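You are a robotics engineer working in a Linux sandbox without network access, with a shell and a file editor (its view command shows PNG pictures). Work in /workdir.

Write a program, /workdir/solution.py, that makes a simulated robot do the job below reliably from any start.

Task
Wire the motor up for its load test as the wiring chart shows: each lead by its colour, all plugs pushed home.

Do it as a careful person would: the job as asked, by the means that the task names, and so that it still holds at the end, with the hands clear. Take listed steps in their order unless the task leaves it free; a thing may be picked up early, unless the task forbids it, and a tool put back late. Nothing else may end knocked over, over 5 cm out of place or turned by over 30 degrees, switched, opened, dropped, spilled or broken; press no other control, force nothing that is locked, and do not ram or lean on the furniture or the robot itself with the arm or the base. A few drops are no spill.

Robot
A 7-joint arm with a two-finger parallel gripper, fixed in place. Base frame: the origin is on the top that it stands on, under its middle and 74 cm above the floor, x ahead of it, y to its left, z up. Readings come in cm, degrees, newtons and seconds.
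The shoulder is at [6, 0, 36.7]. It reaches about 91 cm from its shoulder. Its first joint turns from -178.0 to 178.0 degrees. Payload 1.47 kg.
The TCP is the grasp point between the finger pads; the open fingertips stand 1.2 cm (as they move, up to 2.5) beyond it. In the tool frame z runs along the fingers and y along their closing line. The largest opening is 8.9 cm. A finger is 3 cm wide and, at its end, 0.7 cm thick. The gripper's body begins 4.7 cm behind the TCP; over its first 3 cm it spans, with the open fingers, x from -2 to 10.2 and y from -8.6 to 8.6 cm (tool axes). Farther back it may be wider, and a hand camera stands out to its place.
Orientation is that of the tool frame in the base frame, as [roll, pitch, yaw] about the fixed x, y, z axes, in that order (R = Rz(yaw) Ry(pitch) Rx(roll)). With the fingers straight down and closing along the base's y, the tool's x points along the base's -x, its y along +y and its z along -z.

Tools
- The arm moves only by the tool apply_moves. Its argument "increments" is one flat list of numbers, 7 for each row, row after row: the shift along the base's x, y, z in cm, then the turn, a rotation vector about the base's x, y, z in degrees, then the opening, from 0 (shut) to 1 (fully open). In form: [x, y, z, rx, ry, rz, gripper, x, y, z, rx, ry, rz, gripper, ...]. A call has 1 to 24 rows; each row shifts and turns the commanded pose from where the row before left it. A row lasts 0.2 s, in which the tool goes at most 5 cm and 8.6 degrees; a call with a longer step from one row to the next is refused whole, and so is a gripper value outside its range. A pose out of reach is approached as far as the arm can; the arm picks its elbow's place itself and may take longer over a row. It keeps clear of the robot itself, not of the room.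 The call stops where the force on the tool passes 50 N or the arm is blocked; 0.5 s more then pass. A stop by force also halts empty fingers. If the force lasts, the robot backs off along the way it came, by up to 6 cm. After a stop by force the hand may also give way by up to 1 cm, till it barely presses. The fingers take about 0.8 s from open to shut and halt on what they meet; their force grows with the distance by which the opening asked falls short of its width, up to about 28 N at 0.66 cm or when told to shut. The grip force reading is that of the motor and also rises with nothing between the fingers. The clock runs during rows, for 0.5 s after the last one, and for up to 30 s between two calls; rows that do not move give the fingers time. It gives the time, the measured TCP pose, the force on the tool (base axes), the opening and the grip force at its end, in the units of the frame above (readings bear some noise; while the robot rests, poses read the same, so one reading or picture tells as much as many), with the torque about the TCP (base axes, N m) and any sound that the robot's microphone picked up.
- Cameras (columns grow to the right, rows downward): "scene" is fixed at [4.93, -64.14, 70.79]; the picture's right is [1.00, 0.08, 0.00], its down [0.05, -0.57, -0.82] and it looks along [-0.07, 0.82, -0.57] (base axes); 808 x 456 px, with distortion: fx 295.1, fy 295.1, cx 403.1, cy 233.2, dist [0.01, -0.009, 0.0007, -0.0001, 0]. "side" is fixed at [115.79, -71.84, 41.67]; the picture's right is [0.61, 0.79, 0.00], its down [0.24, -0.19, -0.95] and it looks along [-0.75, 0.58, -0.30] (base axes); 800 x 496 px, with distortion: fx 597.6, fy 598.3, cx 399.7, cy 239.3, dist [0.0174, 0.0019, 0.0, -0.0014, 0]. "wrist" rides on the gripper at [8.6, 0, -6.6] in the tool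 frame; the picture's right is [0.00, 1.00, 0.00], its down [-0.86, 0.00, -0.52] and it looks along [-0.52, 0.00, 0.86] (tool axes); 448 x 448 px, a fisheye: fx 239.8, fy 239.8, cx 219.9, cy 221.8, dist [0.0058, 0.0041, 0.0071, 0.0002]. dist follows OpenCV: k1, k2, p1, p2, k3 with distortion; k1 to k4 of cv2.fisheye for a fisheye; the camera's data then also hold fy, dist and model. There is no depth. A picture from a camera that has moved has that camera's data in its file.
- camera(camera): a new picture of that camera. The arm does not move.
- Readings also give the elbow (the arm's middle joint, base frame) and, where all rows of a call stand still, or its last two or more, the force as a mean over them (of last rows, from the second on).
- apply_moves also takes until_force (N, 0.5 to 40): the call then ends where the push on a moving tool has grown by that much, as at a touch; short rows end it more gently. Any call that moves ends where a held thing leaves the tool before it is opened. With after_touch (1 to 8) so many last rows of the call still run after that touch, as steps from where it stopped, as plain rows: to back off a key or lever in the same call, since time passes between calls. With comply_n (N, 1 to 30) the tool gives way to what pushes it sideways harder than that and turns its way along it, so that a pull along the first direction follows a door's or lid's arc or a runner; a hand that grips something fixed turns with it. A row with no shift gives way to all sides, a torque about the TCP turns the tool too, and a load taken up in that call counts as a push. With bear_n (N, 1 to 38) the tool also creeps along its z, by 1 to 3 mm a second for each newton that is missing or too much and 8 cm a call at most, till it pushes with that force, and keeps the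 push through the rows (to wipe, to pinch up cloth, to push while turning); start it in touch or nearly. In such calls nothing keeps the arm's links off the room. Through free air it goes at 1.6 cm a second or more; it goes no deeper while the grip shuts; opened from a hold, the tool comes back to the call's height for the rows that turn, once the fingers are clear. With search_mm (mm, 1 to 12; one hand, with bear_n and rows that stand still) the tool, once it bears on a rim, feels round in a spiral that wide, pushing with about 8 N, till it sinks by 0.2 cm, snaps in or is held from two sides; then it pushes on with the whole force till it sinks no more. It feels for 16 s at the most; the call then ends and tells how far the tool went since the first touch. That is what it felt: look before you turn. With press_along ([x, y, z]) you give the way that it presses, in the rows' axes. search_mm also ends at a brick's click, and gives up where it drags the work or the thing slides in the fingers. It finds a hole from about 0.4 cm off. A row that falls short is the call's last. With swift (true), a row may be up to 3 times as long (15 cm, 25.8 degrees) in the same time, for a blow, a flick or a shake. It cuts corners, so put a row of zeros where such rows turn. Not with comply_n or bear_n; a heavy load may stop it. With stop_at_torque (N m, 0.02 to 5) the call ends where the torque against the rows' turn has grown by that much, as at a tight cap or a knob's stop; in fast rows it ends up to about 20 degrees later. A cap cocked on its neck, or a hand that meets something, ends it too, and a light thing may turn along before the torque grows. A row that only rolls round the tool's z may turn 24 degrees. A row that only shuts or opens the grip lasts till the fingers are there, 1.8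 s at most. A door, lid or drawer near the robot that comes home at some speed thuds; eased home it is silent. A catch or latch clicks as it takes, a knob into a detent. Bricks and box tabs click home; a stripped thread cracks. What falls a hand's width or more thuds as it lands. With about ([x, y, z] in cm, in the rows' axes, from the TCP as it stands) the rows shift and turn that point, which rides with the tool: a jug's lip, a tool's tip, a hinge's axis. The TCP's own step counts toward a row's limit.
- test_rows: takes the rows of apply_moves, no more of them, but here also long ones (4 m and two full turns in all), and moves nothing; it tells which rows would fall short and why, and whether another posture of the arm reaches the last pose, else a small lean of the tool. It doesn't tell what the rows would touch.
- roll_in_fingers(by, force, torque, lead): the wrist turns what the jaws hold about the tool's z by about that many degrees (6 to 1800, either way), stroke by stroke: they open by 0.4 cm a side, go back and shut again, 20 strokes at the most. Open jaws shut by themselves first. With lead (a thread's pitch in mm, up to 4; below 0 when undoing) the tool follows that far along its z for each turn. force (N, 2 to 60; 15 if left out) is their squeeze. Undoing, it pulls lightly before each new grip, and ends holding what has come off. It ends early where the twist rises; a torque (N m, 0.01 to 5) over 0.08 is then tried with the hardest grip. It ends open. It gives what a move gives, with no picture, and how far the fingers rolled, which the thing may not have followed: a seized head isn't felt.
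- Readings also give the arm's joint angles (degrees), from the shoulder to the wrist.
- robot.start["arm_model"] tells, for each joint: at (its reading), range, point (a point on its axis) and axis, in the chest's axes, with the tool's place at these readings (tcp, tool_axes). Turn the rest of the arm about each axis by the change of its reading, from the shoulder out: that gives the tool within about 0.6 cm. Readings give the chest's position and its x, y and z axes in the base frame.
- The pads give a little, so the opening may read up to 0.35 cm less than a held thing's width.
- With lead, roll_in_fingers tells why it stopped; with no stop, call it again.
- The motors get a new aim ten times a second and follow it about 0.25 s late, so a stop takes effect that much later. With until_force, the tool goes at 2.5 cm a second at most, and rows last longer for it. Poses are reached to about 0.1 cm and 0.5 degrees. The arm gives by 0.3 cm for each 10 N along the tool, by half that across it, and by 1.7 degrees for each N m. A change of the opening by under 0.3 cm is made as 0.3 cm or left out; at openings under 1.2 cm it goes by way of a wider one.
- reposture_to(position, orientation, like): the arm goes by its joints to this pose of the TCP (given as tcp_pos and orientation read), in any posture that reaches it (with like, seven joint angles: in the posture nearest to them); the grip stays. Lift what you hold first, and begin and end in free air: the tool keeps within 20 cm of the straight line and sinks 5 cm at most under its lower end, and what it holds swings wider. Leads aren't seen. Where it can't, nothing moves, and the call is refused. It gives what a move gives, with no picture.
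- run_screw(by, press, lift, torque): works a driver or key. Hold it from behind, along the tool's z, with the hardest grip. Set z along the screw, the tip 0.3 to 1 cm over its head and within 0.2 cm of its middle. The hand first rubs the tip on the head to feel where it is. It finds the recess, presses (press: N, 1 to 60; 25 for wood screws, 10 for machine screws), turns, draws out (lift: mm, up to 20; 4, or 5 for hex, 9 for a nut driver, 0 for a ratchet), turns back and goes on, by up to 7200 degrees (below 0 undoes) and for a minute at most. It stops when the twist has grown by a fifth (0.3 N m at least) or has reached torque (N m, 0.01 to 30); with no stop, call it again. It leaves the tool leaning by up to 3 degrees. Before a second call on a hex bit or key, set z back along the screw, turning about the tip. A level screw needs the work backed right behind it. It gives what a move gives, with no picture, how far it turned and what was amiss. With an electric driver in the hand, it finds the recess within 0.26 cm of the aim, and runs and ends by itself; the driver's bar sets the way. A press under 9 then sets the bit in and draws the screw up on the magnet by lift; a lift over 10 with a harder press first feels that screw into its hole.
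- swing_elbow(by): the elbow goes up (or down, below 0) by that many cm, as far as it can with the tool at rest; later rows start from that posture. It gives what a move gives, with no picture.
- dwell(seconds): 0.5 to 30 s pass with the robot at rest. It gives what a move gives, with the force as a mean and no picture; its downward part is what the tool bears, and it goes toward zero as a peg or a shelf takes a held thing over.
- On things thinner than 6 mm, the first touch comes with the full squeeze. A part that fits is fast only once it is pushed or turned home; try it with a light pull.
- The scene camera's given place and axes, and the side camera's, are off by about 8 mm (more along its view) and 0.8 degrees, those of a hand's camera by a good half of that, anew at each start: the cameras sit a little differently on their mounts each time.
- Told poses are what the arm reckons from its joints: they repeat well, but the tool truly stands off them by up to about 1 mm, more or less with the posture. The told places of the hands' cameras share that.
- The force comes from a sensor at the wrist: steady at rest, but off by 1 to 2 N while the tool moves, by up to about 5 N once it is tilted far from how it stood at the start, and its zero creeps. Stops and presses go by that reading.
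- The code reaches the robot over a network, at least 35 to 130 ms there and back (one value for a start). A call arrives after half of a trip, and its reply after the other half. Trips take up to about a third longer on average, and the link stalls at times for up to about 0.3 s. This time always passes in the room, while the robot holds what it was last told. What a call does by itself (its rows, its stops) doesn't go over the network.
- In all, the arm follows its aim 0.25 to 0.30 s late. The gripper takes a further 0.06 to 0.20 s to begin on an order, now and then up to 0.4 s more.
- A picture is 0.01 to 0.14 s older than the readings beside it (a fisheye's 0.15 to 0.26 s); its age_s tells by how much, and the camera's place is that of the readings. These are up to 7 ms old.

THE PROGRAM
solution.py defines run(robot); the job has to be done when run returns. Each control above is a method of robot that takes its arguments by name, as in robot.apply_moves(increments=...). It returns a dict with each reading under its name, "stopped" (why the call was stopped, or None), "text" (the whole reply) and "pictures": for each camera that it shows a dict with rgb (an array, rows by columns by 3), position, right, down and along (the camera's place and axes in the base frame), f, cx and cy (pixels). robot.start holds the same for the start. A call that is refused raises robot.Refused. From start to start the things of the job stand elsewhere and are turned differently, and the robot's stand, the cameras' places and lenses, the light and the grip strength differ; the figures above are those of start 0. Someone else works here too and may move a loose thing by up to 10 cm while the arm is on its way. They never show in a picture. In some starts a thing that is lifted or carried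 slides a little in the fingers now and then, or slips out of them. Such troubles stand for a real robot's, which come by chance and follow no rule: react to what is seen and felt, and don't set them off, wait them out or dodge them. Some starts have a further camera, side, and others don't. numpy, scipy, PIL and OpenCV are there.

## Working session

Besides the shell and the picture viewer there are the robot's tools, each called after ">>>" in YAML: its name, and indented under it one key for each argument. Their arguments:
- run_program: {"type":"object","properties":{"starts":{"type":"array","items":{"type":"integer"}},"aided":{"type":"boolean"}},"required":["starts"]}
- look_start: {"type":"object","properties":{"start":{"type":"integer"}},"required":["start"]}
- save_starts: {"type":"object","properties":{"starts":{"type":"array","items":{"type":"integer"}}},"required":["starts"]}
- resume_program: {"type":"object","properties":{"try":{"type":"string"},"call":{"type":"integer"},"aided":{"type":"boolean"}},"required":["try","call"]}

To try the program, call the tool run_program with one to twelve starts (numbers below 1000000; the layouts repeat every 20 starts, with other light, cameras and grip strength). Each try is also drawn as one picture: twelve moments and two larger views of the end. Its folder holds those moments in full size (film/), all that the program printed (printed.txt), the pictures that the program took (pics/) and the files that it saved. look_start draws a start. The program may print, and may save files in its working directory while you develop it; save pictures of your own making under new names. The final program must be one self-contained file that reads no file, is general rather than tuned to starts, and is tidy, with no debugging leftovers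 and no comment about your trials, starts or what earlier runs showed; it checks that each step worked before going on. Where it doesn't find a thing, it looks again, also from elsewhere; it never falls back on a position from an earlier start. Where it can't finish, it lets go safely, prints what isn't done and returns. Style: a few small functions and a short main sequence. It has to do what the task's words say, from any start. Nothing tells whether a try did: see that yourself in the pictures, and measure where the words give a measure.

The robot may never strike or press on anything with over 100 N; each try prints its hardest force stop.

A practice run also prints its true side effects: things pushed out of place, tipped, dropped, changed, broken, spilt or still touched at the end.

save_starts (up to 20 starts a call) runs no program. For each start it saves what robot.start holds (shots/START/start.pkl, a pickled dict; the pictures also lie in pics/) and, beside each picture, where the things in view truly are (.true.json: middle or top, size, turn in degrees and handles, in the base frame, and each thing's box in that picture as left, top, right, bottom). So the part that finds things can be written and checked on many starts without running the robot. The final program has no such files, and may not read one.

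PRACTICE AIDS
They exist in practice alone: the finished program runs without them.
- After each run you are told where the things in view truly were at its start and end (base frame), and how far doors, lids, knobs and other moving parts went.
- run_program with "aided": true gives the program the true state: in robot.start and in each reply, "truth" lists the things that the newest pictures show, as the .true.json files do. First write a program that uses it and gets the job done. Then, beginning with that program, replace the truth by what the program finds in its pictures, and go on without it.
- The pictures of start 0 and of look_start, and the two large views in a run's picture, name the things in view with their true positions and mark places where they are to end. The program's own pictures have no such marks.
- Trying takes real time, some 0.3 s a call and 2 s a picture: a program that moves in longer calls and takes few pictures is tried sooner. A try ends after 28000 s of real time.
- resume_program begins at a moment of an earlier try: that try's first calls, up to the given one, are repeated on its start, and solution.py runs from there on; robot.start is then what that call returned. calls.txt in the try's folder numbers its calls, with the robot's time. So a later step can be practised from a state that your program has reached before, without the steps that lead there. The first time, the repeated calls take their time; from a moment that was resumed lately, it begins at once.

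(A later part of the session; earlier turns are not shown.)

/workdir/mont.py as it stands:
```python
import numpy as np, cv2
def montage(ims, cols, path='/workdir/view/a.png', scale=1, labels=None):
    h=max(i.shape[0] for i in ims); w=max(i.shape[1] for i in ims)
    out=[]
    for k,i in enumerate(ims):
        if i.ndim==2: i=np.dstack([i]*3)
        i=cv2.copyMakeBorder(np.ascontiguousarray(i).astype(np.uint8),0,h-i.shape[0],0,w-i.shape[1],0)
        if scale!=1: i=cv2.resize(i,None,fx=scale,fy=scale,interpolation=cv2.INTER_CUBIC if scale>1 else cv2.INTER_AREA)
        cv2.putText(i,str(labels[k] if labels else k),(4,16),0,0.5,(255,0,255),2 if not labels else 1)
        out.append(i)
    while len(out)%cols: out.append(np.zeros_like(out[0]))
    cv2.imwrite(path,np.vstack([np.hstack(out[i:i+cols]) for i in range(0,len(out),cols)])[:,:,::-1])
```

>>> run_program:
  starts: [1,2,3,5,7,8,10,12,14,17]

```text
start 1: the program ran to its end; ended at 11 s after 8 calls; force stops 0; side effects: none; picture: runs/009_start1/film.png
truly, at the start (base frame, cm): red test lead middle [37.4, -15.2, 0.5]; red test plug middle [23.0, -18.6, 0.7], turned 43.0 degrees; red test plug middle [51.6, -10.6, 0.7], turned 50.0 degrees; yellow test lead middle [55.3, -17.4, 0.5]; yellow test plug middle [40.5, -19.5, 0.7], turned 5.0 degrees; yellow test plug middle [70.0, -15.4, 0.8], turned 93.0 degrees; blue test lead middle [54.6, -19.7, 0.3]; blue test plug middle [25.7, -14.2, 0.7], turned -128.0 degrees; blue test plug middle [83.4, -25.3, 0.7], turned 94.0 degrees; green test lead middle [48.9, -21.1, 0.3]; green test plug middle [15.7, -27.8, 0.7], turned 158.0 degrees; green test plug middle [82.1, -14.4, 0.7], turned 131.0 degrees
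truly, at the end (base frame, cm): red test lead middle [37.4, -15.2, 0.5]; red test plug middle [23.0, -18.6, 0.7], turned 43.0 degrees; red test plug middle [51.6, -10.6, 0.7], turned 50.0 degrees; yellow test lead middle [55.3, -17.4, 0.5]; yellow test plug middle [40.5, -19.5, 0.7], turned 5.0 degrees; yellow test plug middle [70.0, -15.4, 0.8], turned 93.0 degrees; blue test lead middle [54.6, -19.7, 0.3]; blue test plug middle [25.7, -14.2, 0.7], turned -128.0 degrees; blue test plug middle [83.4, -25.3, 0.7], turned 94.0 degrees; green test lead middle [48.9, -21.1, 0.3]; green test plug middle [15.7, -27.8, 0.7], turned 158.0 degrees; green test plug middle [82.1, -14.4, 0.7], turned 131.0 degrees
([-33.0, -7.3, -11.1, 102.5, 7.3, 89.7, 60.7], None)

start 2: the program ran to its end; ended at 8 s after 8 calls; force stops 0; side effects: none; picture: runs/009_start2/film.png
truly, at the start (base frame, cm): red test lead middle [28.2, -10.9, 0.3]; red test plug middle [20.5, 1.8, 0.7], turned 118.0 degrees; red test plug middle [36.3, -23.4, 0.7], turned 88.0 degrees; yellow test lead middle [41.8, -39.9, 0.5]; yellow test plug middle [30.3, -30.5, 0.7], turned -36.0 degrees; yellow test plug middle [52.8, -50.0, 0.7], turned -160.0 degrees; blue test lead middle [42.3, -31.7, 0.3]; blue test plug middle [22.3, -10.2, 0.7], turned 140.0 degrees; blue test plug middle [62.3, -53.2, 0.7], turned 118.0 degrees; green test lead middle [38.5, -37.1, 0.3]; green test plug middle [17.1, -10.8, 0.7], turned 163.0 degrees; green test plug middle [60.0, -63.3, 0.7], turned 156.0 degrees
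truly, at the end (base frame, cm): red test lead middle [28.2, -10.9, 0.3]; red test plug middle [20.5, 1.8, 0.7], turned 118.0 degrees; red test plug middle [36.3, -23.4, 0.7], turned 88.0 degrees; yellow test lead middle [41.8, -39.9, 0.5]; yellow test plug middle [30.3, -30.5, 0.7], turned -36.0 degrees; yellow test plug middle [52.8, -50.0, 0.7], turned -160.0 degrees; blue test lead middle [42.3, -31.7, 0.3]; blue test plug middle [22.3, -10.2, 0.7], turned 140.0 degrees; blue test plug middle [62.3, -53.2, 0.7], turned 118.0 degrees; green test lead middle [38.5, -37.1, 0.3]; green test plug middle [17.1, -10.8, 0.7], turned 163.0 degrees; green test plug middle [60.0, -63.3, 0.7], turned 156.0 degrees
([-34.7, -7.4, -9.6, 102.8, 7.5, 89.5, 60.3], None)

start 3: the program ran to its end; ended at 10 s after 8 calls; force stops 0; side effects: none; picture: runs/009_start3/film.png
truly, at the start (base frame, cm): red test lead middle [26.5, -11.1, 0.3]; red test plug middle [20.9, 2.7, 0.7], turned 127.0 degrees; red test plug middle [32.2, -24.9, 0.7], turned 71.0 degrees; yellow test lead middle [48.9, -38.7, 0.3]; yellow test plug middle [39.4, -27.2, 0.7], turned 165.0 degrees; yellow test plug middle [58.3, -50.2, 0.7], turned 117.0 degrees; blue test lead middle [33.3, -34.3, 0.3]; blue test plug middle [17.1, -10.0, 0.7], turned 78.0 degrees; blue test plug middle [49.7, -57.0, 0.7], turned -136.0 degrees; green test lead middle [36.4, -39.9, 0.3]; green test plug middle [12.2, -16.0, 0.7], turned 141.0 degrees; green test plug middle [60.5, -63.6, 0.7], turned 179.0 degrees
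truly, at the end (base frame, cm): red test lead middle [26.5, -11.1, 0.3]; red test plug middle [20.9, 2.7, 0.7], turned 127.0 degrees; red test plug middle [32.2, -24.9, 0.7], turned 71.0 degrees; yellow test lead middle [48.9, -38.7, 0.3]; yellow test plug middle [39.4, -27.2, 0.7], turned 165.0 degrees; yellow test plug middle [58.3, -50.2, 0.7], turned 117.0 degrees; blue test lead middle [33.3, -34.3, 0.3]; blue test plug middle [17.1, -10.0, 0.7], turned 78.0 degrees; blue test plug middle [49.7, -57.0, 0.7], turned -136.0 degrees; green test lead middle [36.4, -39.9, 0.3]; green test plug middle [12.2, -16.0, 0.7], turned 141.0 degrees; green test plug middle [60.5, -63.6, 0.7], turned 179.0 degrees
([-33.9, -7.6, -10.2, 102.8, 7.1, 89.4, 60.5], None)

start 5: the program ran to its end; ended at 9 s after 8 calls; force stops 0; side effects: none; picture: runs/009_start5/film.png
truly, at the start (base frame, cm): red test lead middle [37.8, -25.7, 0.5]; red test plug middle [24.0, -20.4, 0.7], turned -22.0 degrees; red test plug middle [52.1, -28.0, 0.7], turned 10.0 degrees; yellow test lead middle [69.3, -14.8, 0.4]; yellow test plug middle [54.9, -19.4, 0.7], turned 167.0 degrees; yellow test plug middle [83.4, -10.5, 0.7], turned 151.0 degrees; blue test lead middle [52.7, -31.4, 0.3]; blue test plug middle [23.3, -31.4, 0.7], turned -168.0 degrees; blue test plug middle [82.1, -31.4, 0.7], turned 167.0 degrees; green test lead middle [39.9, -25.7, 0.3]; green test plug middle [6.1, -26.9, 0.7], turned 127.0 degrees; green test plug middle [73.8, -25.7, 0.7], turned -113.0 degrees
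truly, at the end (base frame, cm): red test lead middle [37.8, -25.7, 0.5]; red test plug middle [24.0, -20.4, 0.7], turned -22.0 degrees; red test plug middle [52.1, -28.0, 0.7], turned 10.0 degrees; yellow test lead middle [69.3, -14.8, 0.4]; yellow test plug middle [54.9, -19.4, 0.7], turned 167.0 degrees; yellow test plug middle [83.4, -10.5, 0.7], turned 151.0 degrees; blue test lead middle [52.7, -31.4, 0.3]; blue test plug middle [23.3, -31.4, 0.7], turned -168.0 degrees; blue test plug middle [82.1, -31.4, 0.7], turned 167.0 degrees; green test lead middle [39.9, -25.7, 0.3]; green test plug middle [6.1, -26.9, 0.7], turned 127.0 degrees; green test plug middle [73.8, -25.7, 0.7], turned -113.0 degrees
([-34.4, -7.4, -9.8, 102.6, 7.2, 89.6, 60.3], None)

start 7: the program ran to its end; ended at 12 s after 8 calls; force stops 0; side effects: none; picture: runs/009_start7/film.png
truly, at the start (base frame, cm): red test lead middle [41.3, -4.3, 0.3]; red test plug middle [27.0, -8.7, 0.7], turned -148.0 degrees; red test plug middle [55.5, 0.1, 0.7], turned 156.0 degrees; yellow test lead middle [61.0, -4.9, 0.3]; yellow test plug middle [46.2, -6.9, 0.7], turned -136.0 degrees; yellow test plug middle [75.7, -2.9, 0.7], turned 175.0 degrees; blue test lead middle [55.1, -13.0, 0.3]; blue test plug middle [25.7, -12.7, 0.7], turned -175.0 degrees; blue test plug middle [84.5, -13.3, 0.7], turned 161.0 degrees; green test lead middle [40.3, -18.3, 0.3]; green test plug middle [6.7, -14.2, 0.7], turned -153.0 degrees; green test plug middle [74.0, -22.3, 0.7], turned -163.0 degrees
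truly, at the end (base frame, cm): red test lead middle [41.3, -4.3, 0.3]; red test plug middle [27.0, -8.7, 0.7], turned -148.0 degrees; red test plug middle [55.5, 0.1, 0.7], turned 156.0 degrees; yellow test lead middle [61.0, -4.9, 0.3]; yellow test plug middle [46.2, -6.9, 0.7], turned -136.0 degrees; yellow test plug middle [75.7, -2.9, 0.7], turned 175.0 degrees; blue test lead middle [55.1, -13.0, 0.3]; blue test plug middle [25.7, -12.7, 0.7], turned -175.0 degrees; blue test plug middle [84.5, -13.3, 0.7], turned 161.0 degrees; green test lead middle [40.3, -18.3, 0.3]; green test plug middle [6.7, -14.2, 0.7], turned -153.0 degrees; green test plug middle [74.0, -22.3, 0.7], turned -163.0 degrees
([-30.7, -7.7, -13.4, 102.8, 6.9, 89.3, 61.1], None)

start 8: the program ran to its end; ended at 11 s after 8 calls; force stops 0; side effects: none; picture: runs/009_start8/film.png
truly, at the start (base frame, cm): red test lead middle [40.8, -12.7, 0.5]; red test plug middle [26.5, -16.2, 0.7], turned 135.0 degrees; red test plug middle [54.9, -7.8, 0.7], turned 172.0 degrees; yellow test lead middle [64.0, -9.5, 0.3]; yellow test plug middle [49.1, -10.7, 0.7], turned -134.0 degrees; yellow test plug middle [78.8, -8.3, 0.7], turned -174.0 degrees; blue test lead middle [49.3, -12.6, 0.3]; blue test plug middle [19.9, -12.1, 0.7], turned -178.0 degrees; blue test plug middle [78.7, -13.1, 0.7], turned -175.0 degrees; green test lead middle [42.2, -22.4, 0.3]; green test plug middle [8.3, -23.6, 0.7], turned -145.0 degrees; green test plug middle [76.0, -21.2, 0.7], turned -155.0 degrees
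truly, at the end (base frame, cm): red test lead middle [40.8, -12.7, 0.5]; red test plug middle [26.5, -16.2, 0.7], turned 135.0 degrees; red test plug middle [54.9, -7.8, 0.7], turned 172.0 degrees; yellow test lead middle [64.0, -9.5, 0.3]; yellow test plug middle [49.1, -10.7, 0.7], turned -134.0 degrees; yellow test plug middle [78.8, -8.3, 0.7], turned -174.0 degrees; blue test lead middle [49.3, -12.6, 0.3]; blue test plug middle [19.9, -12.1, 0.7], turned -178.0 degrees; blue test plug middle [78.7, -13.1, 0.7], turned -175.0 degrees; green test lead middle [42.2, -22.4, 0.3]; green test plug middle [8.3, -23.6, 0.7], turned -145.0 degrees; green test plug middle [76.0, -21.2, 0.7], turned -155.0 degrees
([-31.0, -7.7, -13.0, 102.9, 6.9, 89.3, 60.9], None)

start 10: the program ran to its end; ended at 13 s after 8 calls; force stops 0; side effects: none; picture: runs/009_start10/film.png
truly, at the start (base frame, cm): red test lead middle [28.3, -19.1, 0.3]; red test plug middle [14.6, -24.0, 0.7], turned 111.0 degrees; red test plug middle [42.0, -13.7, 0.7], turned 86.0 degrees; yellow test lead middle [59.9, -20.3, 0.4]; yellow test plug middle [46.4, -26.4, 0.7], turned 27.0 degrees; yellow test plug middle [73.9, -15.2, 0.7], turned -157.0 degrees; blue test lead middle [50.0, -22.3, 0.4]; blue test plug middle [22.0, -14.8, 0.7], turned -10.0 degrees; blue test plug middle [78.3, -28.7, 0.7], turned -114.0 degrees; green test lead middle [46.0, -27.3, 0.3]; green test plug middle [12.7, -34.0, 0.7], turned -153.0 degrees; green test plug middle [79.0, -20.3, 0.7], turned 168.0 degrees
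truly, at the end (base frame, cm): red test lead middle [28.3, -19.1, 0.3]; red test plug middle [14.6, -24.0, 0.7], turned 111.0 degrees; red test plug middle [42.0, -13.7, 0.7], turned 86.0 degrees; yellow test lead middle [59.9, -20.3, 0.4]; yellow test plug middle [46.4, -26.4, 0.7], turned 27.0 degrees; yellow test plug middle [73.9, -15.2, 0.7], turned -157.0 degrees; blue test lead middle [50.0, -22.3, 0.4]; blue test plug middle [22.0, -14.8, 0.7], turned -10.0 degrees; blue test plug middle [78.3, -28.7, 0.7], turned -114.0 degrees; green test lead middle [46.0, -27.3, 0.3]; green test plug middle [12.7, -34.0, 0.7], turned -153.0 degrees; green test plug middle [79.0, -20.3, 0.7], turned 168.0 degrees
([-28.4, -7.7, -15.4, 102.7, 6.8, 89.4, 60.9], None)

start 12: the program ran to its end; ended at 13 s after 8 calls; force stops 0; side effects: none; picture: runs/009_start12/film.png
truly, at the start (base frame, cm): red test lead middle [41.1, -4.3, 0.3]; red test plug middle [27.4, -10.4, 0.7], turned -141.0 degrees; red test plug middle [54.7, 1.7, 0.7], turned 163.0 degrees; yellow test lead middle [73.3, -5.4, 0.3]; yellow test plug middle [59.2, -10.4, 0.7], turned -124.0 degrees; yellow test plug middle [87.3, -0.4, 0.7], turned -173.0 degrees; blue test lead middle [37.7, -13.3, 0.3]; blue test plug middle [8.4, -15.2, 0.7], turned -171.0 degrees; blue test plug middle [67.1, -11.5, 0.7], turned 165.0 degrees; green test lead middle [40.9, -20.9, 0.3]; green test plug middle [7.0, -20.6, 0.7], turned -147.0 degrees; green test plug middle [74.8, -21.2, 0.7], turned -157.0 degrees
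truly, at the end (base frame, cm): red test lead middle [41.1, -4.3, 0.3]; red test plug middle [27.4, -10.4, 0.7], turned -141.0 degrees; red test plug middle [54.7, 1.7, 0.7], turned 163.0 degrees; yellow test lead middle [73.3, -5.4, 0.3]; yellow test plug middle [59.2, -10.4, 0.7], turned -124.0 degrees; yellow test plug middle [87.3, -0.4, 0.7], turned -173.0 degrees; blue test lead middle [37.7, -13.3, 0.3]; blue test plug middle [8.4, -15.2, 0.7], turned -171.0 degrees; blue test plug middle [67.1, -11.5, 0.7], turned 165.0 degrees; green test lead middle [40.9, -20.9, 0.3]; green test plug middle [7.0, -20.6, 0.7], turned -147.0 degrees; green test plug middle [74.8, -21.2, 0.7], turned -157.0 degrees
([-30.4, -7.7, -13.7, 102.9, 6.9, 89.3, 60.8], None)

start 14: the program ran to its end; ended at 12 s after 8 calls; force stops 0; side effects: none; picture: runs/009_start14/film.png
truly, at the start (base frame, cm): red test lead middle [25.5, -19.2, 0.3]; red test plug middle [11.4, -14.6, 0.7], turned 177.0 degrees; red test plug middle [39.7, -23.9, 0.7], turned 121.0 degrees; yellow test lead middle [67.2, -13.8, 0.3]; yellow test plug middle [52.3, -13.5, 0.7], turned -145.0 degrees; yellow test plug middle [82.1, -14.0, 0.7], turned 167.0 degrees; blue test lead middle [47.4, -27.5, 0.3]; blue test plug middle [18.1, -29.8, 0.7], turned -170.0 degrees; blue test plug middle [76.7, -25.2, 0.7], turned 166.0 degrees; green test lead middle [46.4, -33.9, 0.3]; green test plug middle [12.5, -33.1, 0.7], turned -148.0 degrees; green test plug middle [80.3, -34.8, 0.7], turned -158.0 degrees
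truly, at the end (base frame, cm): red test lead middle [25.5, -19.2, 0.3]; red test plug middle [11.4, -14.6, 0.7], turned 177.0 degrees; red test plug middle [39.7, -23.9, 0.7], turned 121.0 degrees; yellow test lead middle [67.2, -13.8, 0.3]; yellow test plug middle [52.3, -13.5, 0.7], turned -145.0 degrees; yellow test plug middle [82.1, -14.0, 0.7], turned 167.0 degrees; blue test lead middle [47.4, -27.5, 0.3]; blue test plug middle [18.1, -29.8, 0.7], turned -170.0 degrees; blue test plug middle [76.7, -25.2, 0.7], turned 166.0 degrees; green test lead middle [46.4, -33.9, 0.3]; green test plug middle [12.5, -33.1, 0.7], turned -148.0 degrees; green test plug middle [80.3, -34.8, 0.7], turned -158.0 degrees
([-29.3, -7.6, -14.7, 102.7, 6.9, 89.4, 60.8], None)

start 17: the program ran to its end; ended at 9 s after 8 calls; force stops 0; side effects: none; picture: runs/009_start17/film.png
truly, at the start (base frame, cm): red test lead middle [29.8, -11.7, 0.3]; red test plug middle [15.1, -12.9, 0.7], turned 158.0 degrees; red test plug middle [44.5, -8.4, 0.7], turned 167.0 degrees; yellow test lead middle [55.7, -17.2, 0.3]; yellow test plug middle [41.1, -19.8, 0.7], turned -134.0 degrees; yellow test plug middle [70.4, -14.6, 0.7], turned 178.0 degrees; blue test lead middle [43.0, -13.5, 0.3]; blue test plug middle [13.7, -16.7, 0.7], turned -169.0 degrees; blue test plug middle [72.2, -10.1, 0.7], turned -175.0 degrees; green test lead middle [42.7, -30.5, 0.3]; green test plug middle [8.8, -29.5, 0.7], turned -148.0 degrees; green test plug middle [76.6, -31.5, 0.7], turned -158.0 degrees
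truly, at the end (base frame, cm): red test lead middle [29.8, -11.7, 0.3]; red test plug middle [15.1, -12.9, 0.7], turned 158.0 degrees; red test plug middle [44.5, -8.4, 0.7], turned 167.0 degrees; yellow test lead middle [55.7, -17.2, 0.3]; yellow test plug middle [41.1, -19.8, 0.7], turned -134.0 degrees; yellow test plug middle [70.4, -14.6, 0.7], turned 178.0 degrees; blue test lead middle [43.0, -13.5, 0.3]; blue test plug middle [13.7, -16.7, 0.7], turned -169.0 degrees; blue test plug middle [72.2, -10.1, 0.7], turned -175.0 degrees; green test lead middle [42.7, -30.5, 0.3]; green test plug middle [8.8, -29.5, 0.7], turned -148.0 degrees; green test plug middle [76.6, -31.5, 0.7], turned -158.0 degrees
([-34.9, -7.6, -9.4, 102.8, 7.5, 89.5, 60.4], None)
```

```bash
cd /workdir
mkdir -p parts; cat > parts/p1.py <<'EOF'
"""Wires the motor for its load test: finds the sockets, then plugs in each lead as the chart shows."""
from collections import namedtuple
from itertools import product

import cv2
import numpy as np
from scipy import ndimage
from scipy.optimize import least_squares
from scipy.spatial.transform import Rotation

# The wiring chart. Lengths are in cm, angles in degrees, forces in N.
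CHART = {
    "red": (("supply", "L"), ("meter", "IN")),
    "yellow": (("meter", "OUT"), ("motor", "L")),
    "blue": (("supply", "N"), ("motor", "N")),
    "green": (("supply", "E"), ("motor", "E")),
}
# The boxes from left to right: sockets (to the right of the panel's middle), width and height.
BOXES = {
    "supply": ({"E": -4.8, "N": 0.0, "L": 4.8}, 16.0, 15.2),
    "meter": ({"IN": -3.2, "OUT": 3.2}, 13.2, 13.2),
    "motor": ({"L": -4.8, "N": 0.0, "E": 4.8}, 16.0, 10.5),
}
SOCKET_Z = 4.2
PLUG_WIDTH, PLUG_BODY, PLUG_PIN, PLUG_SLEEVE = 1.3, 3.2, 1.6, 1.0

SHOULDER = np.array([6.0, 0.0, 36.7])
UP = np.array([0.0, 0.0, 1.0])
FULL_GAP = 8.9
FINGER_TIP, FINGER_HALF = 2.5, 1.5
TILT = 17.0  # the fingers lean towards the pin, which keeps the hand off the panels
TRAVEL_Z = 20.0


class Trouble(Exception):
    """A step did not work."""


def heading(degrees):
    angle = np.radians(degrees)
    return np.stack([np.cos(angle), np.sin(angle), 0 * angle], -1)


def bearing(vector):
    return np.degrees(np.arctan2(vector[..., 1], vector[..., 0]))


def wrap(degrees):
    return (degrees + 180) % 360 - 180


def at_height(point, z):
    return np.array([point[0], point[1], z])


def level_axes(yaw):
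    """Columns: ahead, left and up."""
    return Rotation.from_euler("z", yaw, degrees=True).as_matrix()


def tool_axes(yaw, tilt=0.0, roll=0.0):
    """Fingers down, the camera behind them and looking along yaw."""
    return Rotation.from_euler("ZXY", [yaw, roll, -tilt], degrees=True).as_matrix() * [-1, 1, -1]


class Picture:
    """A picture of the wrist camera; mount corrects the camera's told place (shift, rotation vector)."""

    def __init__(self, data, mount):
        self.data, self.rgb = data, data["rgb"].astype(np.float32)
        self.grey = self.rgb.mean(2)
        self.told = Rotation.from_matrix(np.column_stack([data["right"], data["down"], data["along"]])).as_matrix()
        self.centre, self.focus = np.array([data["cx"], data["cy"]]), np.array([data["f"], data["fy"]])
        self.angles = np.linspace(0, 2, 2000)
        self.radii = self.angles * np.polyval([*data["dist"][::-1], 1], self.angles ** 2)
        self.remount(mount)

    def remount(self, mount):
        self.position = self.data["position"] + self.told @ mount[:3]
        self.axes = self.told @ Rotation.from_rotvec(mount[3:]).as_matrix()

    def project(self, points):
        local = (points - self.position) @ self.axes
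        off = np.hypot(local[..., 0], local[..., 1]) + 1e-9
        radius = np.interp(np.arctan2(off, local[..., 2]), self.angles, self.radii)
        return self.centre + self.focus * local[..., :2] * (radius / off)[..., None]

    def rays(self, pixels):
        flat = (pixels - self.centre) / self.focus
        radius = np.linalg.norm(flat, axis=-1, keepdims=True) + 1e-9
        angle = np.interp(radius, self.radii, self.angles)
        return np.concatenate([flat / radius * np.sin(angle), np.cos(angle)], -1) @ self.axes.T

    def on_level(self, pixels, z):
        rays = self.rays(pixels)
        return self.position + rays * (z - self.position[2]) / np.minimum(rays[..., 2:], -1e-3)

    def sample(self, image, points):
        """The values of an image of this picture's size at these points; 0 outside."""
        pixels = self.project(points).astype(np.float32)
        rows = pixels.reshape(-1, points.shape[-2], 2)
        values = cv2.remap(image, rows, None, cv2.INTER_LINEAR)
        return values.reshape(points.shape[:-1] + image.shape[2:])


class Arm:
    """Moves the robot and keeps its newest readings."""

    def __init__(self, robot):
        self.robot, self.mount, self.grip, self.heard = robot, np.zeros(6), 1.0, ""
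        self.note(robot.start)

    def note(self, reply):
        self.reply, self.position, self.gap = reply, np.array(reply["tcp_pos"]), reply["finger_gap"]
        self.axes = Rotation.from_euler("xyz", reply["orientation"], degrees=True).as_matrix()
        self.heard += str(reply.get("heard", ""))

    def look(self):
        return Picture(self.robot.camera(camera="wrist")["pictures"]["wrist"], self.mount)

    def rows(self, steps, hold=0, **options):
        """Runs steps of (shift, turn); tells whether a touch that was asked for ended them."""
        steps = [*steps] + [np.zeros(6)] * hold
        for first in range(0, len(steps), 24):
            flat = [float(v) for step in steps[first:first + 24] for v in (*step, self.grip)]
            self.note(self.robot.apply_moves(increments=flat, **options))
            if self.reply["stopped"]:
                if options and "as was asked" in self.reply["stopped"]:
                    return True
                raise Trouble("the arm was stopped: " + self.reply["stopped"])
        return False

    def shift(self, by, stride=4.0, **options):
        count = int(np.linalg.norm(by) / stride) + 1
        return self.rows([np.r_[by, 0, 0, 0] / count] * count, **options)

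    def set_gap(self, gap):
        self.grip = gap / FULL_GAP
        self.rows([], hold=3)

    def go(self, position, axes, stride=4.0, **options):
        """Goes round the shoulder to the pose, turning the way that the last joint allows."""
        def polar(point, frame):
            yaw, roll, pitch = Rotation.from_matrix(frame * [-1, 1, -1]).as_euler("ZXY", degrees=True)
            out = point - SHOULDER
            return np.array([np.hypot(*out[:2]), bearing(out), point[2], (yaw - bearing(out)) % 360, -pitch, roll])

        start, end = polar(self.position, self.axes), polar(position, axes)
        start[3] += 360 * round((180 - self.reply["joint angles"][6] - start[3]) / 360)
        for count in range(1, 200):
            way = np.linspace(start, end, count + 1)
            points = [at_height(SHOULDER + r * heading(turn), z) for r, turn, z, *_ in way]
            frames = Rotation.from_matrix([tool_axes(w[1] + w[3], w[4], w[5]) for w in way])
            shifts, turns = np.diff(points, axis=0), (frames[1:] * frames[:-1].inv()).as_rotvec(degrees=True)
            if (np.linalg.norm(shifts, axis=1).max() <= stride and np.linalg.norm(turns, axis=1).max() <= 8
                    and abs(end[3] - start[3]) <= 20 * count):
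                return self.rows(np.hstack([shifts, turns]), **options)

    def travel(self, position, axes, height=TRAVEL_Z):
        """Goes to the pose by way of a safe height."""
        if self.position[2] < height - 0.5:
            self.shift(UP * (height - self.position[2]))
        self.go(at_height(position, max(height, position[2])), axes)
        if position[2] < height:
            self.go(position, axes)


EOF
cat > parts/p2.py <<'EOF'
class Panel:
    """The front of a box: its middle on the bench, and the yaw in which plugs go in."""

    def __init__(self, name, x, y, yaw):
        self.sockets, self.width, self.height = BOXES[name]
        self.middle, self.yaw, self.axes = np.array([x, y, 0.0]), yaw, level_axes(yaw)

    def point(self, right, z, out=0.0):
        return self.middle + np.stack(np.broadcast_arrays(-out, -right, z), -1) @ self.axes.T

    def socket(self, label):
        return self.point(self.sockets[label], SOCKET_Z)


def panel_guesses(picture, name):
    """Rows of score, x, y, yaw: dark spots spaced as the box's sockets, on a light face over a darker bench."""
    grey = cv2.GaussianBlur(picture.grey, (0, 0), 0.8)
    depth = cv2.morphologyEx(grey, cv2.MORPH_BLACKHAT, np.ones((11, 11))) / (grey + 30)
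    depth = cv2.GaussianBlur(depth, (0, 0), 1.2)
    peaks = np.argwhere((depth == ndimage.maximum_filter(depth, 3)) & (depth > 0.08))
    spots = picture.on_level(peaks[:, ::-1], SOCKET_Z)
    spots = spots[np.linalg.norm(spots - picture.position, axis=1) < 75]
    if not len(spots):
        return np.zeros((0, 4))
    rights = np.array(list(BOXES[name][0].values()))
    dark = [(0, -r - d, 0) for r in rights for d in (-0.4, 0, 0.4)]
    light = [(0, -r - d, z) for r in rights for d, z in ((-1.9, 0), (1.9, 0), (-1.9, 2), (1.9, 2), (0, -1.9))]
    bench = [(out, -r, -SOCKET_Z) for r in rights for out in (0, -1.5, -3)]
    guesses = []
    for yaw in range(0, 360, 4):
        axes = level_axes(yaw)
        middles = spots + axes[:, 1] * rights[0]
        darks, lights, benches = (picture.sample(grey, middles[:, None] + np.array(points) @ axes.T)
                                  for points in (dark, light, bench))
        darkest = darks.reshape(len(spots), -1, 3).mean(2).max(1)
        score = (lights.min(1) - np.maximum(darkest, np.median(benches, 1))) / (lights.mean(1) + 30)
        facing = (middles - picture.position) @ axes[:, 0] > 8
        guesses.append(np.column_stack([score, middles[:, :2], 0 * score + yaw])[facing & (score > 0.05)])
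    return np.vstack(guesses)


def pick_panels(pictures):
    """The best three guesses that stand in a row as the boxes do, or None."""
    triples, pairs = (np.vstack([panel_guesses(p, name) for p in pictures]) for name in ("supply", "meter"))
    triples = triples[np.argsort(-triples[:, 0])[:150]]
    best, found = 0, None
    for supply, motor in product(triples, triples):
        along = motor[1:3] - supply[1:3]
        yaw = bearing(along) + 90
        if not 32 < np.linalg.norm(along) < 46 or max(abs(wrap(supply[3] - yaw)), abs(wrap(motor[3] - yaw))) > 25:
            continue
        between = np.linalg.norm(pairs[:, 1:3] - supply[1:3] - along / 2, axis=1) < 6
        meters = pairs[between & (abs(wrap(pairs[:, 3] - yaw)) < 25)]
        if len(meters) and supply[0] + motor[0] + meters[:, 0].max() > best:
            meter = meters[meters[:, 0].argmax()]
            best, found = supply[0] + motor[0] + meter[0], (supply, meter, motor)
    return found and {name: Panel(name, *guess[1:]) for name, guess in zip(BOXES, found)}


def find_ring(picture, panel, label, reach):
    """The pixel of a socket's middle, sought within reach of where it should be; None if it isn't plain."""
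    cell = 0.04
    small, large = np.arange(-28, 29) * cell, np.arange(-28 - int(reach / cell), 29 + int(reach / cell)) * cell
    radius = np.hypot(*np.meshgrid(small, small))
    ring = ((radius > 0.87) | ((radius > 0.21) & (radius < 0.52))).astype(np.float32)
    right, z = np.meshgrid(panel.sockets[label] + large, SOCKET_Z + large)
    match = cv2.matchTemplate(picture.sample(picture.grey, panel.point(right, z)),
                              cv2.GaussianBlur(ring, (0, 0), 1.5), cv2.TM_CCOEFF_NORMED)
    row, column = np.unravel_index(match.argmax(), match.shape)
    if match.max() < 0.75 or not (0 < row < len(match) - 1 and 0 < column < len(match) - 1):
        return None
    fine = [cell * (a - c) / (2 * (a - 2 * b + c))
            for a, b, c in (match[row, column - 1:column + 2], match[row - 1:row + 2, column])]
    return picture.project(panel.point(right[0, column + 28] + fine[0], z[row + 28, 0] + fine[1]))


def fit_panels(panels, pictures, mount, reach):
    """Fits the panels and the camera's mount to the sockets in the pictures; also tells which were seen."""
    seen = [(picture, name, label, find_ring(picture, panel, label, reach))
            for picture in pictures for name, panel in panels.items() for label in panel.sockets
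            if np.linalg.norm(panel.socket(label) - picture.position) < 36]
    seen = [sight for sight in seen if sight[3] is not None]
    guess = np.r_[mount, np.ravel([[*panel.middle[:2], panel.yaw] for panel in panels.values()])]

    def unpack(values):
        for picture in pictures:
            picture.remount(values[:6])
        return {name: Panel(name, *place) for name, place in zip(panels, values[6:].reshape(-1, 3))}

    def errors(values):
        fitted = unpack(values)
        misses = [picture.project(fitted[name].socket(label)) - pixel for picture, name, label, pixel in seen]
        return np.concatenate([*misses, values[:3], values[3:6] * 50, (values - guess)[6:] * 0.01])

    values = least_squares(errors, guess, loss="soft_l1", f_scale=0.5, x_scale="jac").x
    good = np.linalg.norm(errors(values)[:2 * len(seen)].reshape(-1, 2), axis=1) < 1.5
    return unpack(values), values[:6], [sight[1:3] for sight, ok in zip(seen, good) if ok]


def find_panels(arm):
    """Looks round from high up for the boxes, then measures them from close by."""
    pictures = []
    for turn, radius, yaw in ((-40, 42, 75), (-60, 38, 45), (-22, 50, 95), (-80, 40, 10), (15, 45, 130), (50, 45, 160)):
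        arm.travel(at_height(SHOULDER + radius * heading(turn), 40), tool_axes(yaw, 10), 40)
        pictures.append(arm.look())
        panels = pick_panels(pictures)
        if panels:
            break
    else:
        raise Trouble("the three boxes were not found")
    pictures = []
    for views in (((0, 12, 14, 10, 0), (-25, 9, 9, 25, 0), (30, 13, 12, 0, 15)), ((0, 14, 11, 17, 0), (15, 10, 16, 0, 0))):
        for panel in panels.values():
            for turn, out, z, tilt, roll in views:
                place = panel.point(-out * np.tan(np.radians(turn)) * 0.8, z, out)
                arm.travel(place, tool_axes(panel.yaw - turn, tilt, roll), min(arm.position[2], TRAVEL_Z))
                pictures.append(arm.look())
        for reach in (2.2, 0.6):
            panels, arm.mount, seen = fit_panels(panels, pictures, arm.mount, reach)
        if all(seen.count((name, label)) >= 2 for name in panels for label in panels[name].sockets):
            return panels
    raise Trouble("the sockets were not seen clearly")


EOF
cat > t4.py <<'EOF'
import pickle,time,glob
exec(open('parts/p1.py').read()+open('parts/p2.py').read())
from mont import *
ims=[]
for s in [1,2,3,5,7,8,10,12,14,17]:
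    L=pickle.load(open(f'runs/009_start{s}/log.pkl','rb'))
    for k in range(3):
        P=Picture(L[k][2]['pictures']['wrist'],np.zeros(6))
        t=time.time(); r=pick_panels([P]); g=panel_guesses(P,'supply')
        print(s,k,round(time.time()-t,1),len(g),round(g[:,0].max(),2) if len(g) else 0, r and [(p.middle[:2].round(1).tolist(),int(p.yaw)) for p in r.values()])
        if k==0:
            im=P.rgb.astype(np.uint8).copy()
            for p in (r or {}).values():
                for l in p.sockets: cv2.circle(im,tuple(P.project(p.socket(l)).round().astype(int)),5,(255,0,255),1)
            ims.append(im[:360])
montage(ims[:8],4)
EOF
python3 t4.py
```

```text
1 0 0.3 6 0.22 [([30.2, -7.0], 92), ([50.0, -7.2], 92), ([68.8, -7.0], 92)]
1 1 0.3 4 0.19 [([30.5, -7.2], 88), ([49.8, -7.2], 92), ([68.6, -7.3], 88)]
1 2 0.3 3 0.16 [([30.4, -6.7], 92), ([50.0, -6.8], 92), ([69.3, -6.9], 88)]
2 0 0.4 0 0 None
2 1 0.5 0 0 None
2 2 0.3 3 0.24 [([31.0, -13.3], 44), ([44.4, -26.5], 48), ([58.0, -40.1], 44)]
3 0 0.4 2 0.12 None
3 1 0.5 0 0 None
3 2 0.3 3 0.21 [([31.6, -12.8], 44), ([45.4, -26.3], 44), ([58.6, -39.8], 44)]
5 0 0.3 3 0.14 [([30.9, -12.9], 92), ([49.8, -12.9], 92), ([68.6, -12.9], 92)]
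5 1 0.3 2 0.07 [([31.0, -12.8], 92), ([49.4, -13.0], 88), ([68.5, -12.9], 92)]
5 2 0.2 3 0.11 [([30.1, -12.5], 92), ([48.7, -12.7], 92), ([67.3, -12.8], 92)]
7 0 0.2 4 0.23 [([31.1, 3.8], 92), ([50.2, 3.5], 92), ([69.5, 3.3], 88)]
7 1 0.2 4 0.26 [([30.4, 3.9], 88), ([50.1, 3.7], 88), ([69.3, 3.5], 88)]
7 2 0.2 4 0.25 [([31.4, 4.1], 88), ([50.4, 3.6], 88), ([69.6, 3.4], 88)]
8 0 0.2 3 0.23 [([31.5, -6.6], 92), ([50.3, -6.7], 92), ([69.5, -6.6], 92)]
8 1 0.3 3 0.21 [([31.0, -6.4], 88), ([50.7, -6.6], 88), ([68.8, -6.5], 92)]
8 2 0.2 3 0.24 [([31.2, -6.8], 92), ([50.3, -6.9], 92), ([69.2, -6.9], 92)]
10 0 0.3 3 0.2 [([31.1, -12.8], 92), ([50.3, -12.6], 92), ([68.8, -12.5], 92)]
10 1 0.3 2 0.16 [([32.0, -12.7], 92), ([50.7, -12.6], 92), ([68.7, -12.4], 92)]
10 2 0.3 2 0.11 None
12 0 0.2 4 0.22 [([31.0, 1.9], 88), ([50.0, 2.2], 92), ([68.8, 2.3], 92)]
12 1 0.2 3 0.23 [([31.3, 2.1], 88), ([49.8, 2.3], 92), ([68.7, 2.6], 92)]
12 2 0.2 4 0.23 [([30.4, 2.0], 92), ([48.9, 1.9], 92), ([67.6, 2.1], 92)]
14 0 0.3 3 0.18 [([30.9, -12.6], 88), ([49.9, -12.6], 92), ([69.1, -12.7], 92)]
14 1 0.3 1 0.09 None
14 2 0.3 5 0.19 [([30.9, -12.3], 92), ([50.2, -12.4], 92), ([69.0, -12.2], 92)]
17 0 0.2 2 0.18 None
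17 1 0.2 3 0.13 [([31.2, -7.0], 88), ([50.1, -6.9], 92), ([69.3, -6.9], 88)]
17 2 0.2 2 0.18 [([31.1, -6.9], 92), ([50.1, -6.9], 92), ([69.2, -7.0], 92)]
```

View /workdir/view/a.png

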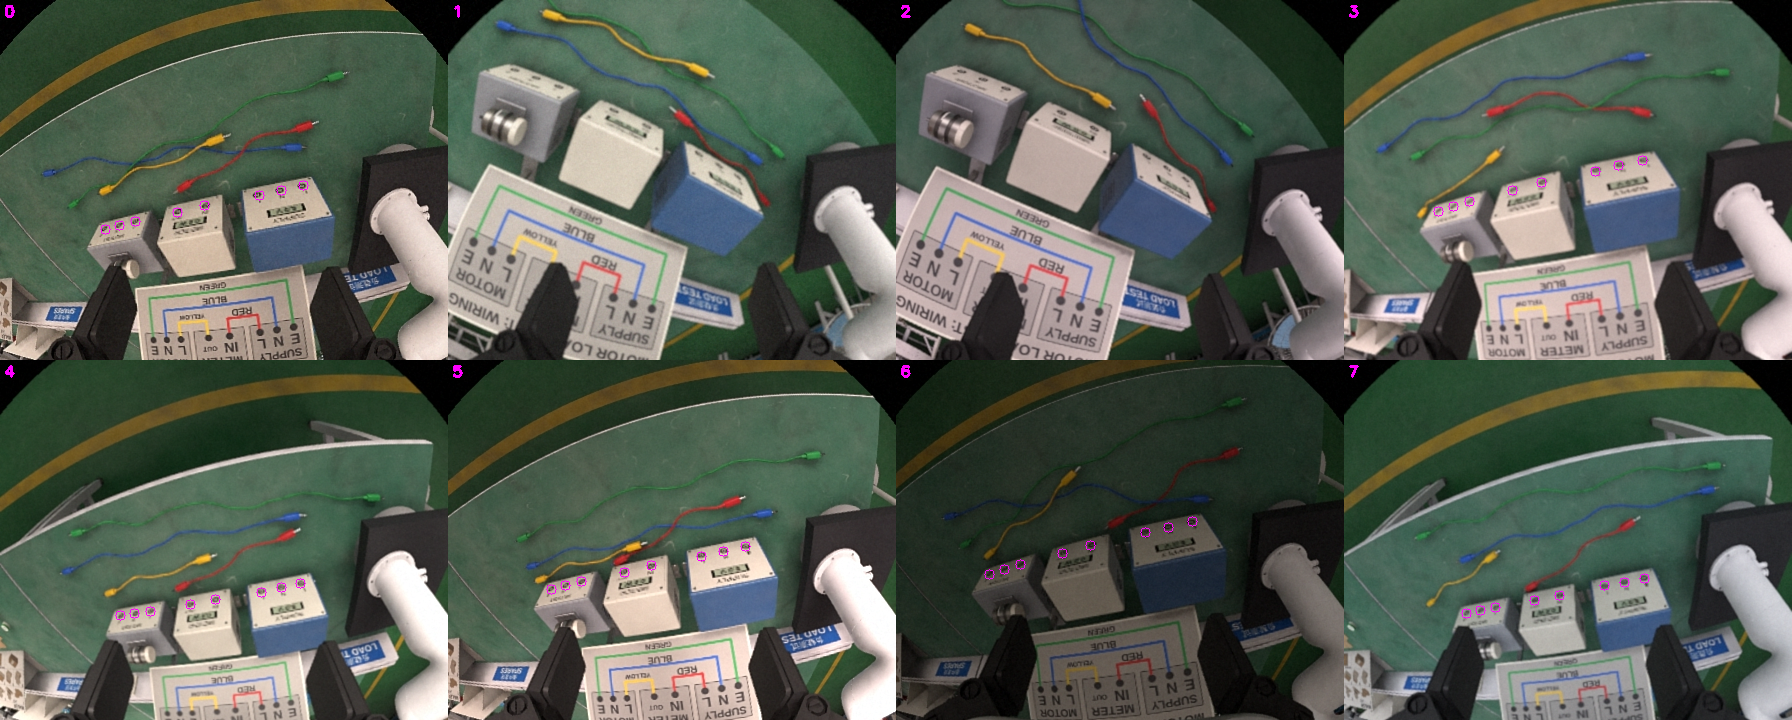

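```bash
cd /workdir
python3 - <<'EOF'
s=open('parts/p2.py').read()
s=s.replace("((-40, 42, 75), (-60, 38, 45), (-22, 50, 95), (-80, 40, 10), (15, 45, 130), (50, 45, 160))","LOOKOUTS")
s=s.replace("range(0, 360, 4)","range(0, 360, 3)")
s=s.replace("""        return np.concatenate([*misses, values[:3], values[3:6] * 50, (values - guess)[6:] * 0.01])""",
"""        return np.concatenate([*misses, values[:3], values[3:6] * 50, (values - guess)[6:] * 0.01,
                               wrap(np.diff(values[8::3])) * 0.5])""")
open('parts/p2.py','w').write(s)
s=open('parts/p1.py').read()
s=s.replace("TRAVEL_Z = 20.0\n","""TRAVEL_Z = 20.0
# Places from which to look for the boxes: bearing and distance from the shoulder, and the camera's yaw.
LOOKOUTS = ((-58, 42, 60), (-38, 52, 85), (-68, 55, 45), (-20, 50, 95), (-85, 42, 10), (15, 45, 130), (50, 45, 160))
""")
open('parts/p1.py','w').write(s)
EOF
cat > parts/dev.py <<'EOF'


import pickle, time
_run = run
LOG = []
class _Spy:
    def __init__(s, robot):
        s._r, s.start, s.Refused, s.n = robot, robot.start, robot.Refused, 0
    def __getattr__(s, name):
        def call(**k):
            r = getattr(s._r, name)(**k)
            s.n += 1
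            LOG.append((s.n, name, k, r))
            return r
        return call
def run(robot):
    global SPY
    SPY = _Spy(robot)
    t = time.process_time()
    try:
        _run(SPY)
    finally:
        pickle.dump((LOG, KEEP), open('log.pkl', 'wb'))
        open('dbg.txt', 'w').write('\n'.join(DBG) + f'\ncpu {time.process_time() - t:.0f}\n')
KEEP = {}
DBG = []
def dbg(*a):
    DBG.append(f'[{SPY.n}] ' + ' '.join(str(np.round(x, 2).tolist()) if isinstance(x, (np.ndarray, float, np.floating)) else str(x) for x in a))
EOF
cat > parts/probe1.py <<'EOF'
def run(robot):
    arm = Arm(robot)
    arm.shift(UP * (48 - arm.position[2]))
    euler = Rotation.from_matrix(tool_axes(60, 10)).as_euler("xyz", degrees=True)
    arm.note(robot.reposture_to(position=[28, -35.6, 46], orientation=euler.tolist(), like=[-60, 0, 0, 105, 0, 85, 60]))
    panels = find_panels(arm)
    pics=[Picture(r['pictures']['wrist'],arm.mount) for n,name,k,r in LOG if name=='camera']
    dbg(len(pics), arm.mount[:3], np.degrees(arm.mount[3:]), *[np.r_[p.middle[:2],p.yaw] for p in panels.values()])
    KEEP['mount']=arm.mount; KEEP['panels']={n:[*p.middle[:2],p.yaw] for n,p in panels.items()}; KEEP['n']=len(pics)
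    for name in ('motor','supply'):
        p=panels[name]
        arm.travel(p.point(-3,22,16), tool_axes(p.yaw,-10)); arm.look()
    T=[t['centre'] for n,name,k,r in LOG if name=='camera' for t in r.get('truth',[]) if 'plug' in t['name']]
    T=np.unique(np.array(T),axis=0)
    for c in T:
        rad=np.hypot(*(c-SHOULDER)[:2]); b=bearing(c-SHOULDER)
        pos=SHOULDER+np.clip(rad,26,68)*heading(b)
        p=panels['meter']; out=-(pos-p.middle)@p.axes[:,0]
        pos=pos-p.axes[:,0]*max(0,8-out)
        arm.travel(at_height(pos,14), tool_axes(p.yaw,-15),16); arm.look()
EOF
cat parts/p1.py parts/p2.py parts/probe1.py parts/dev.py > solution.py
```

```text
(no output)
```

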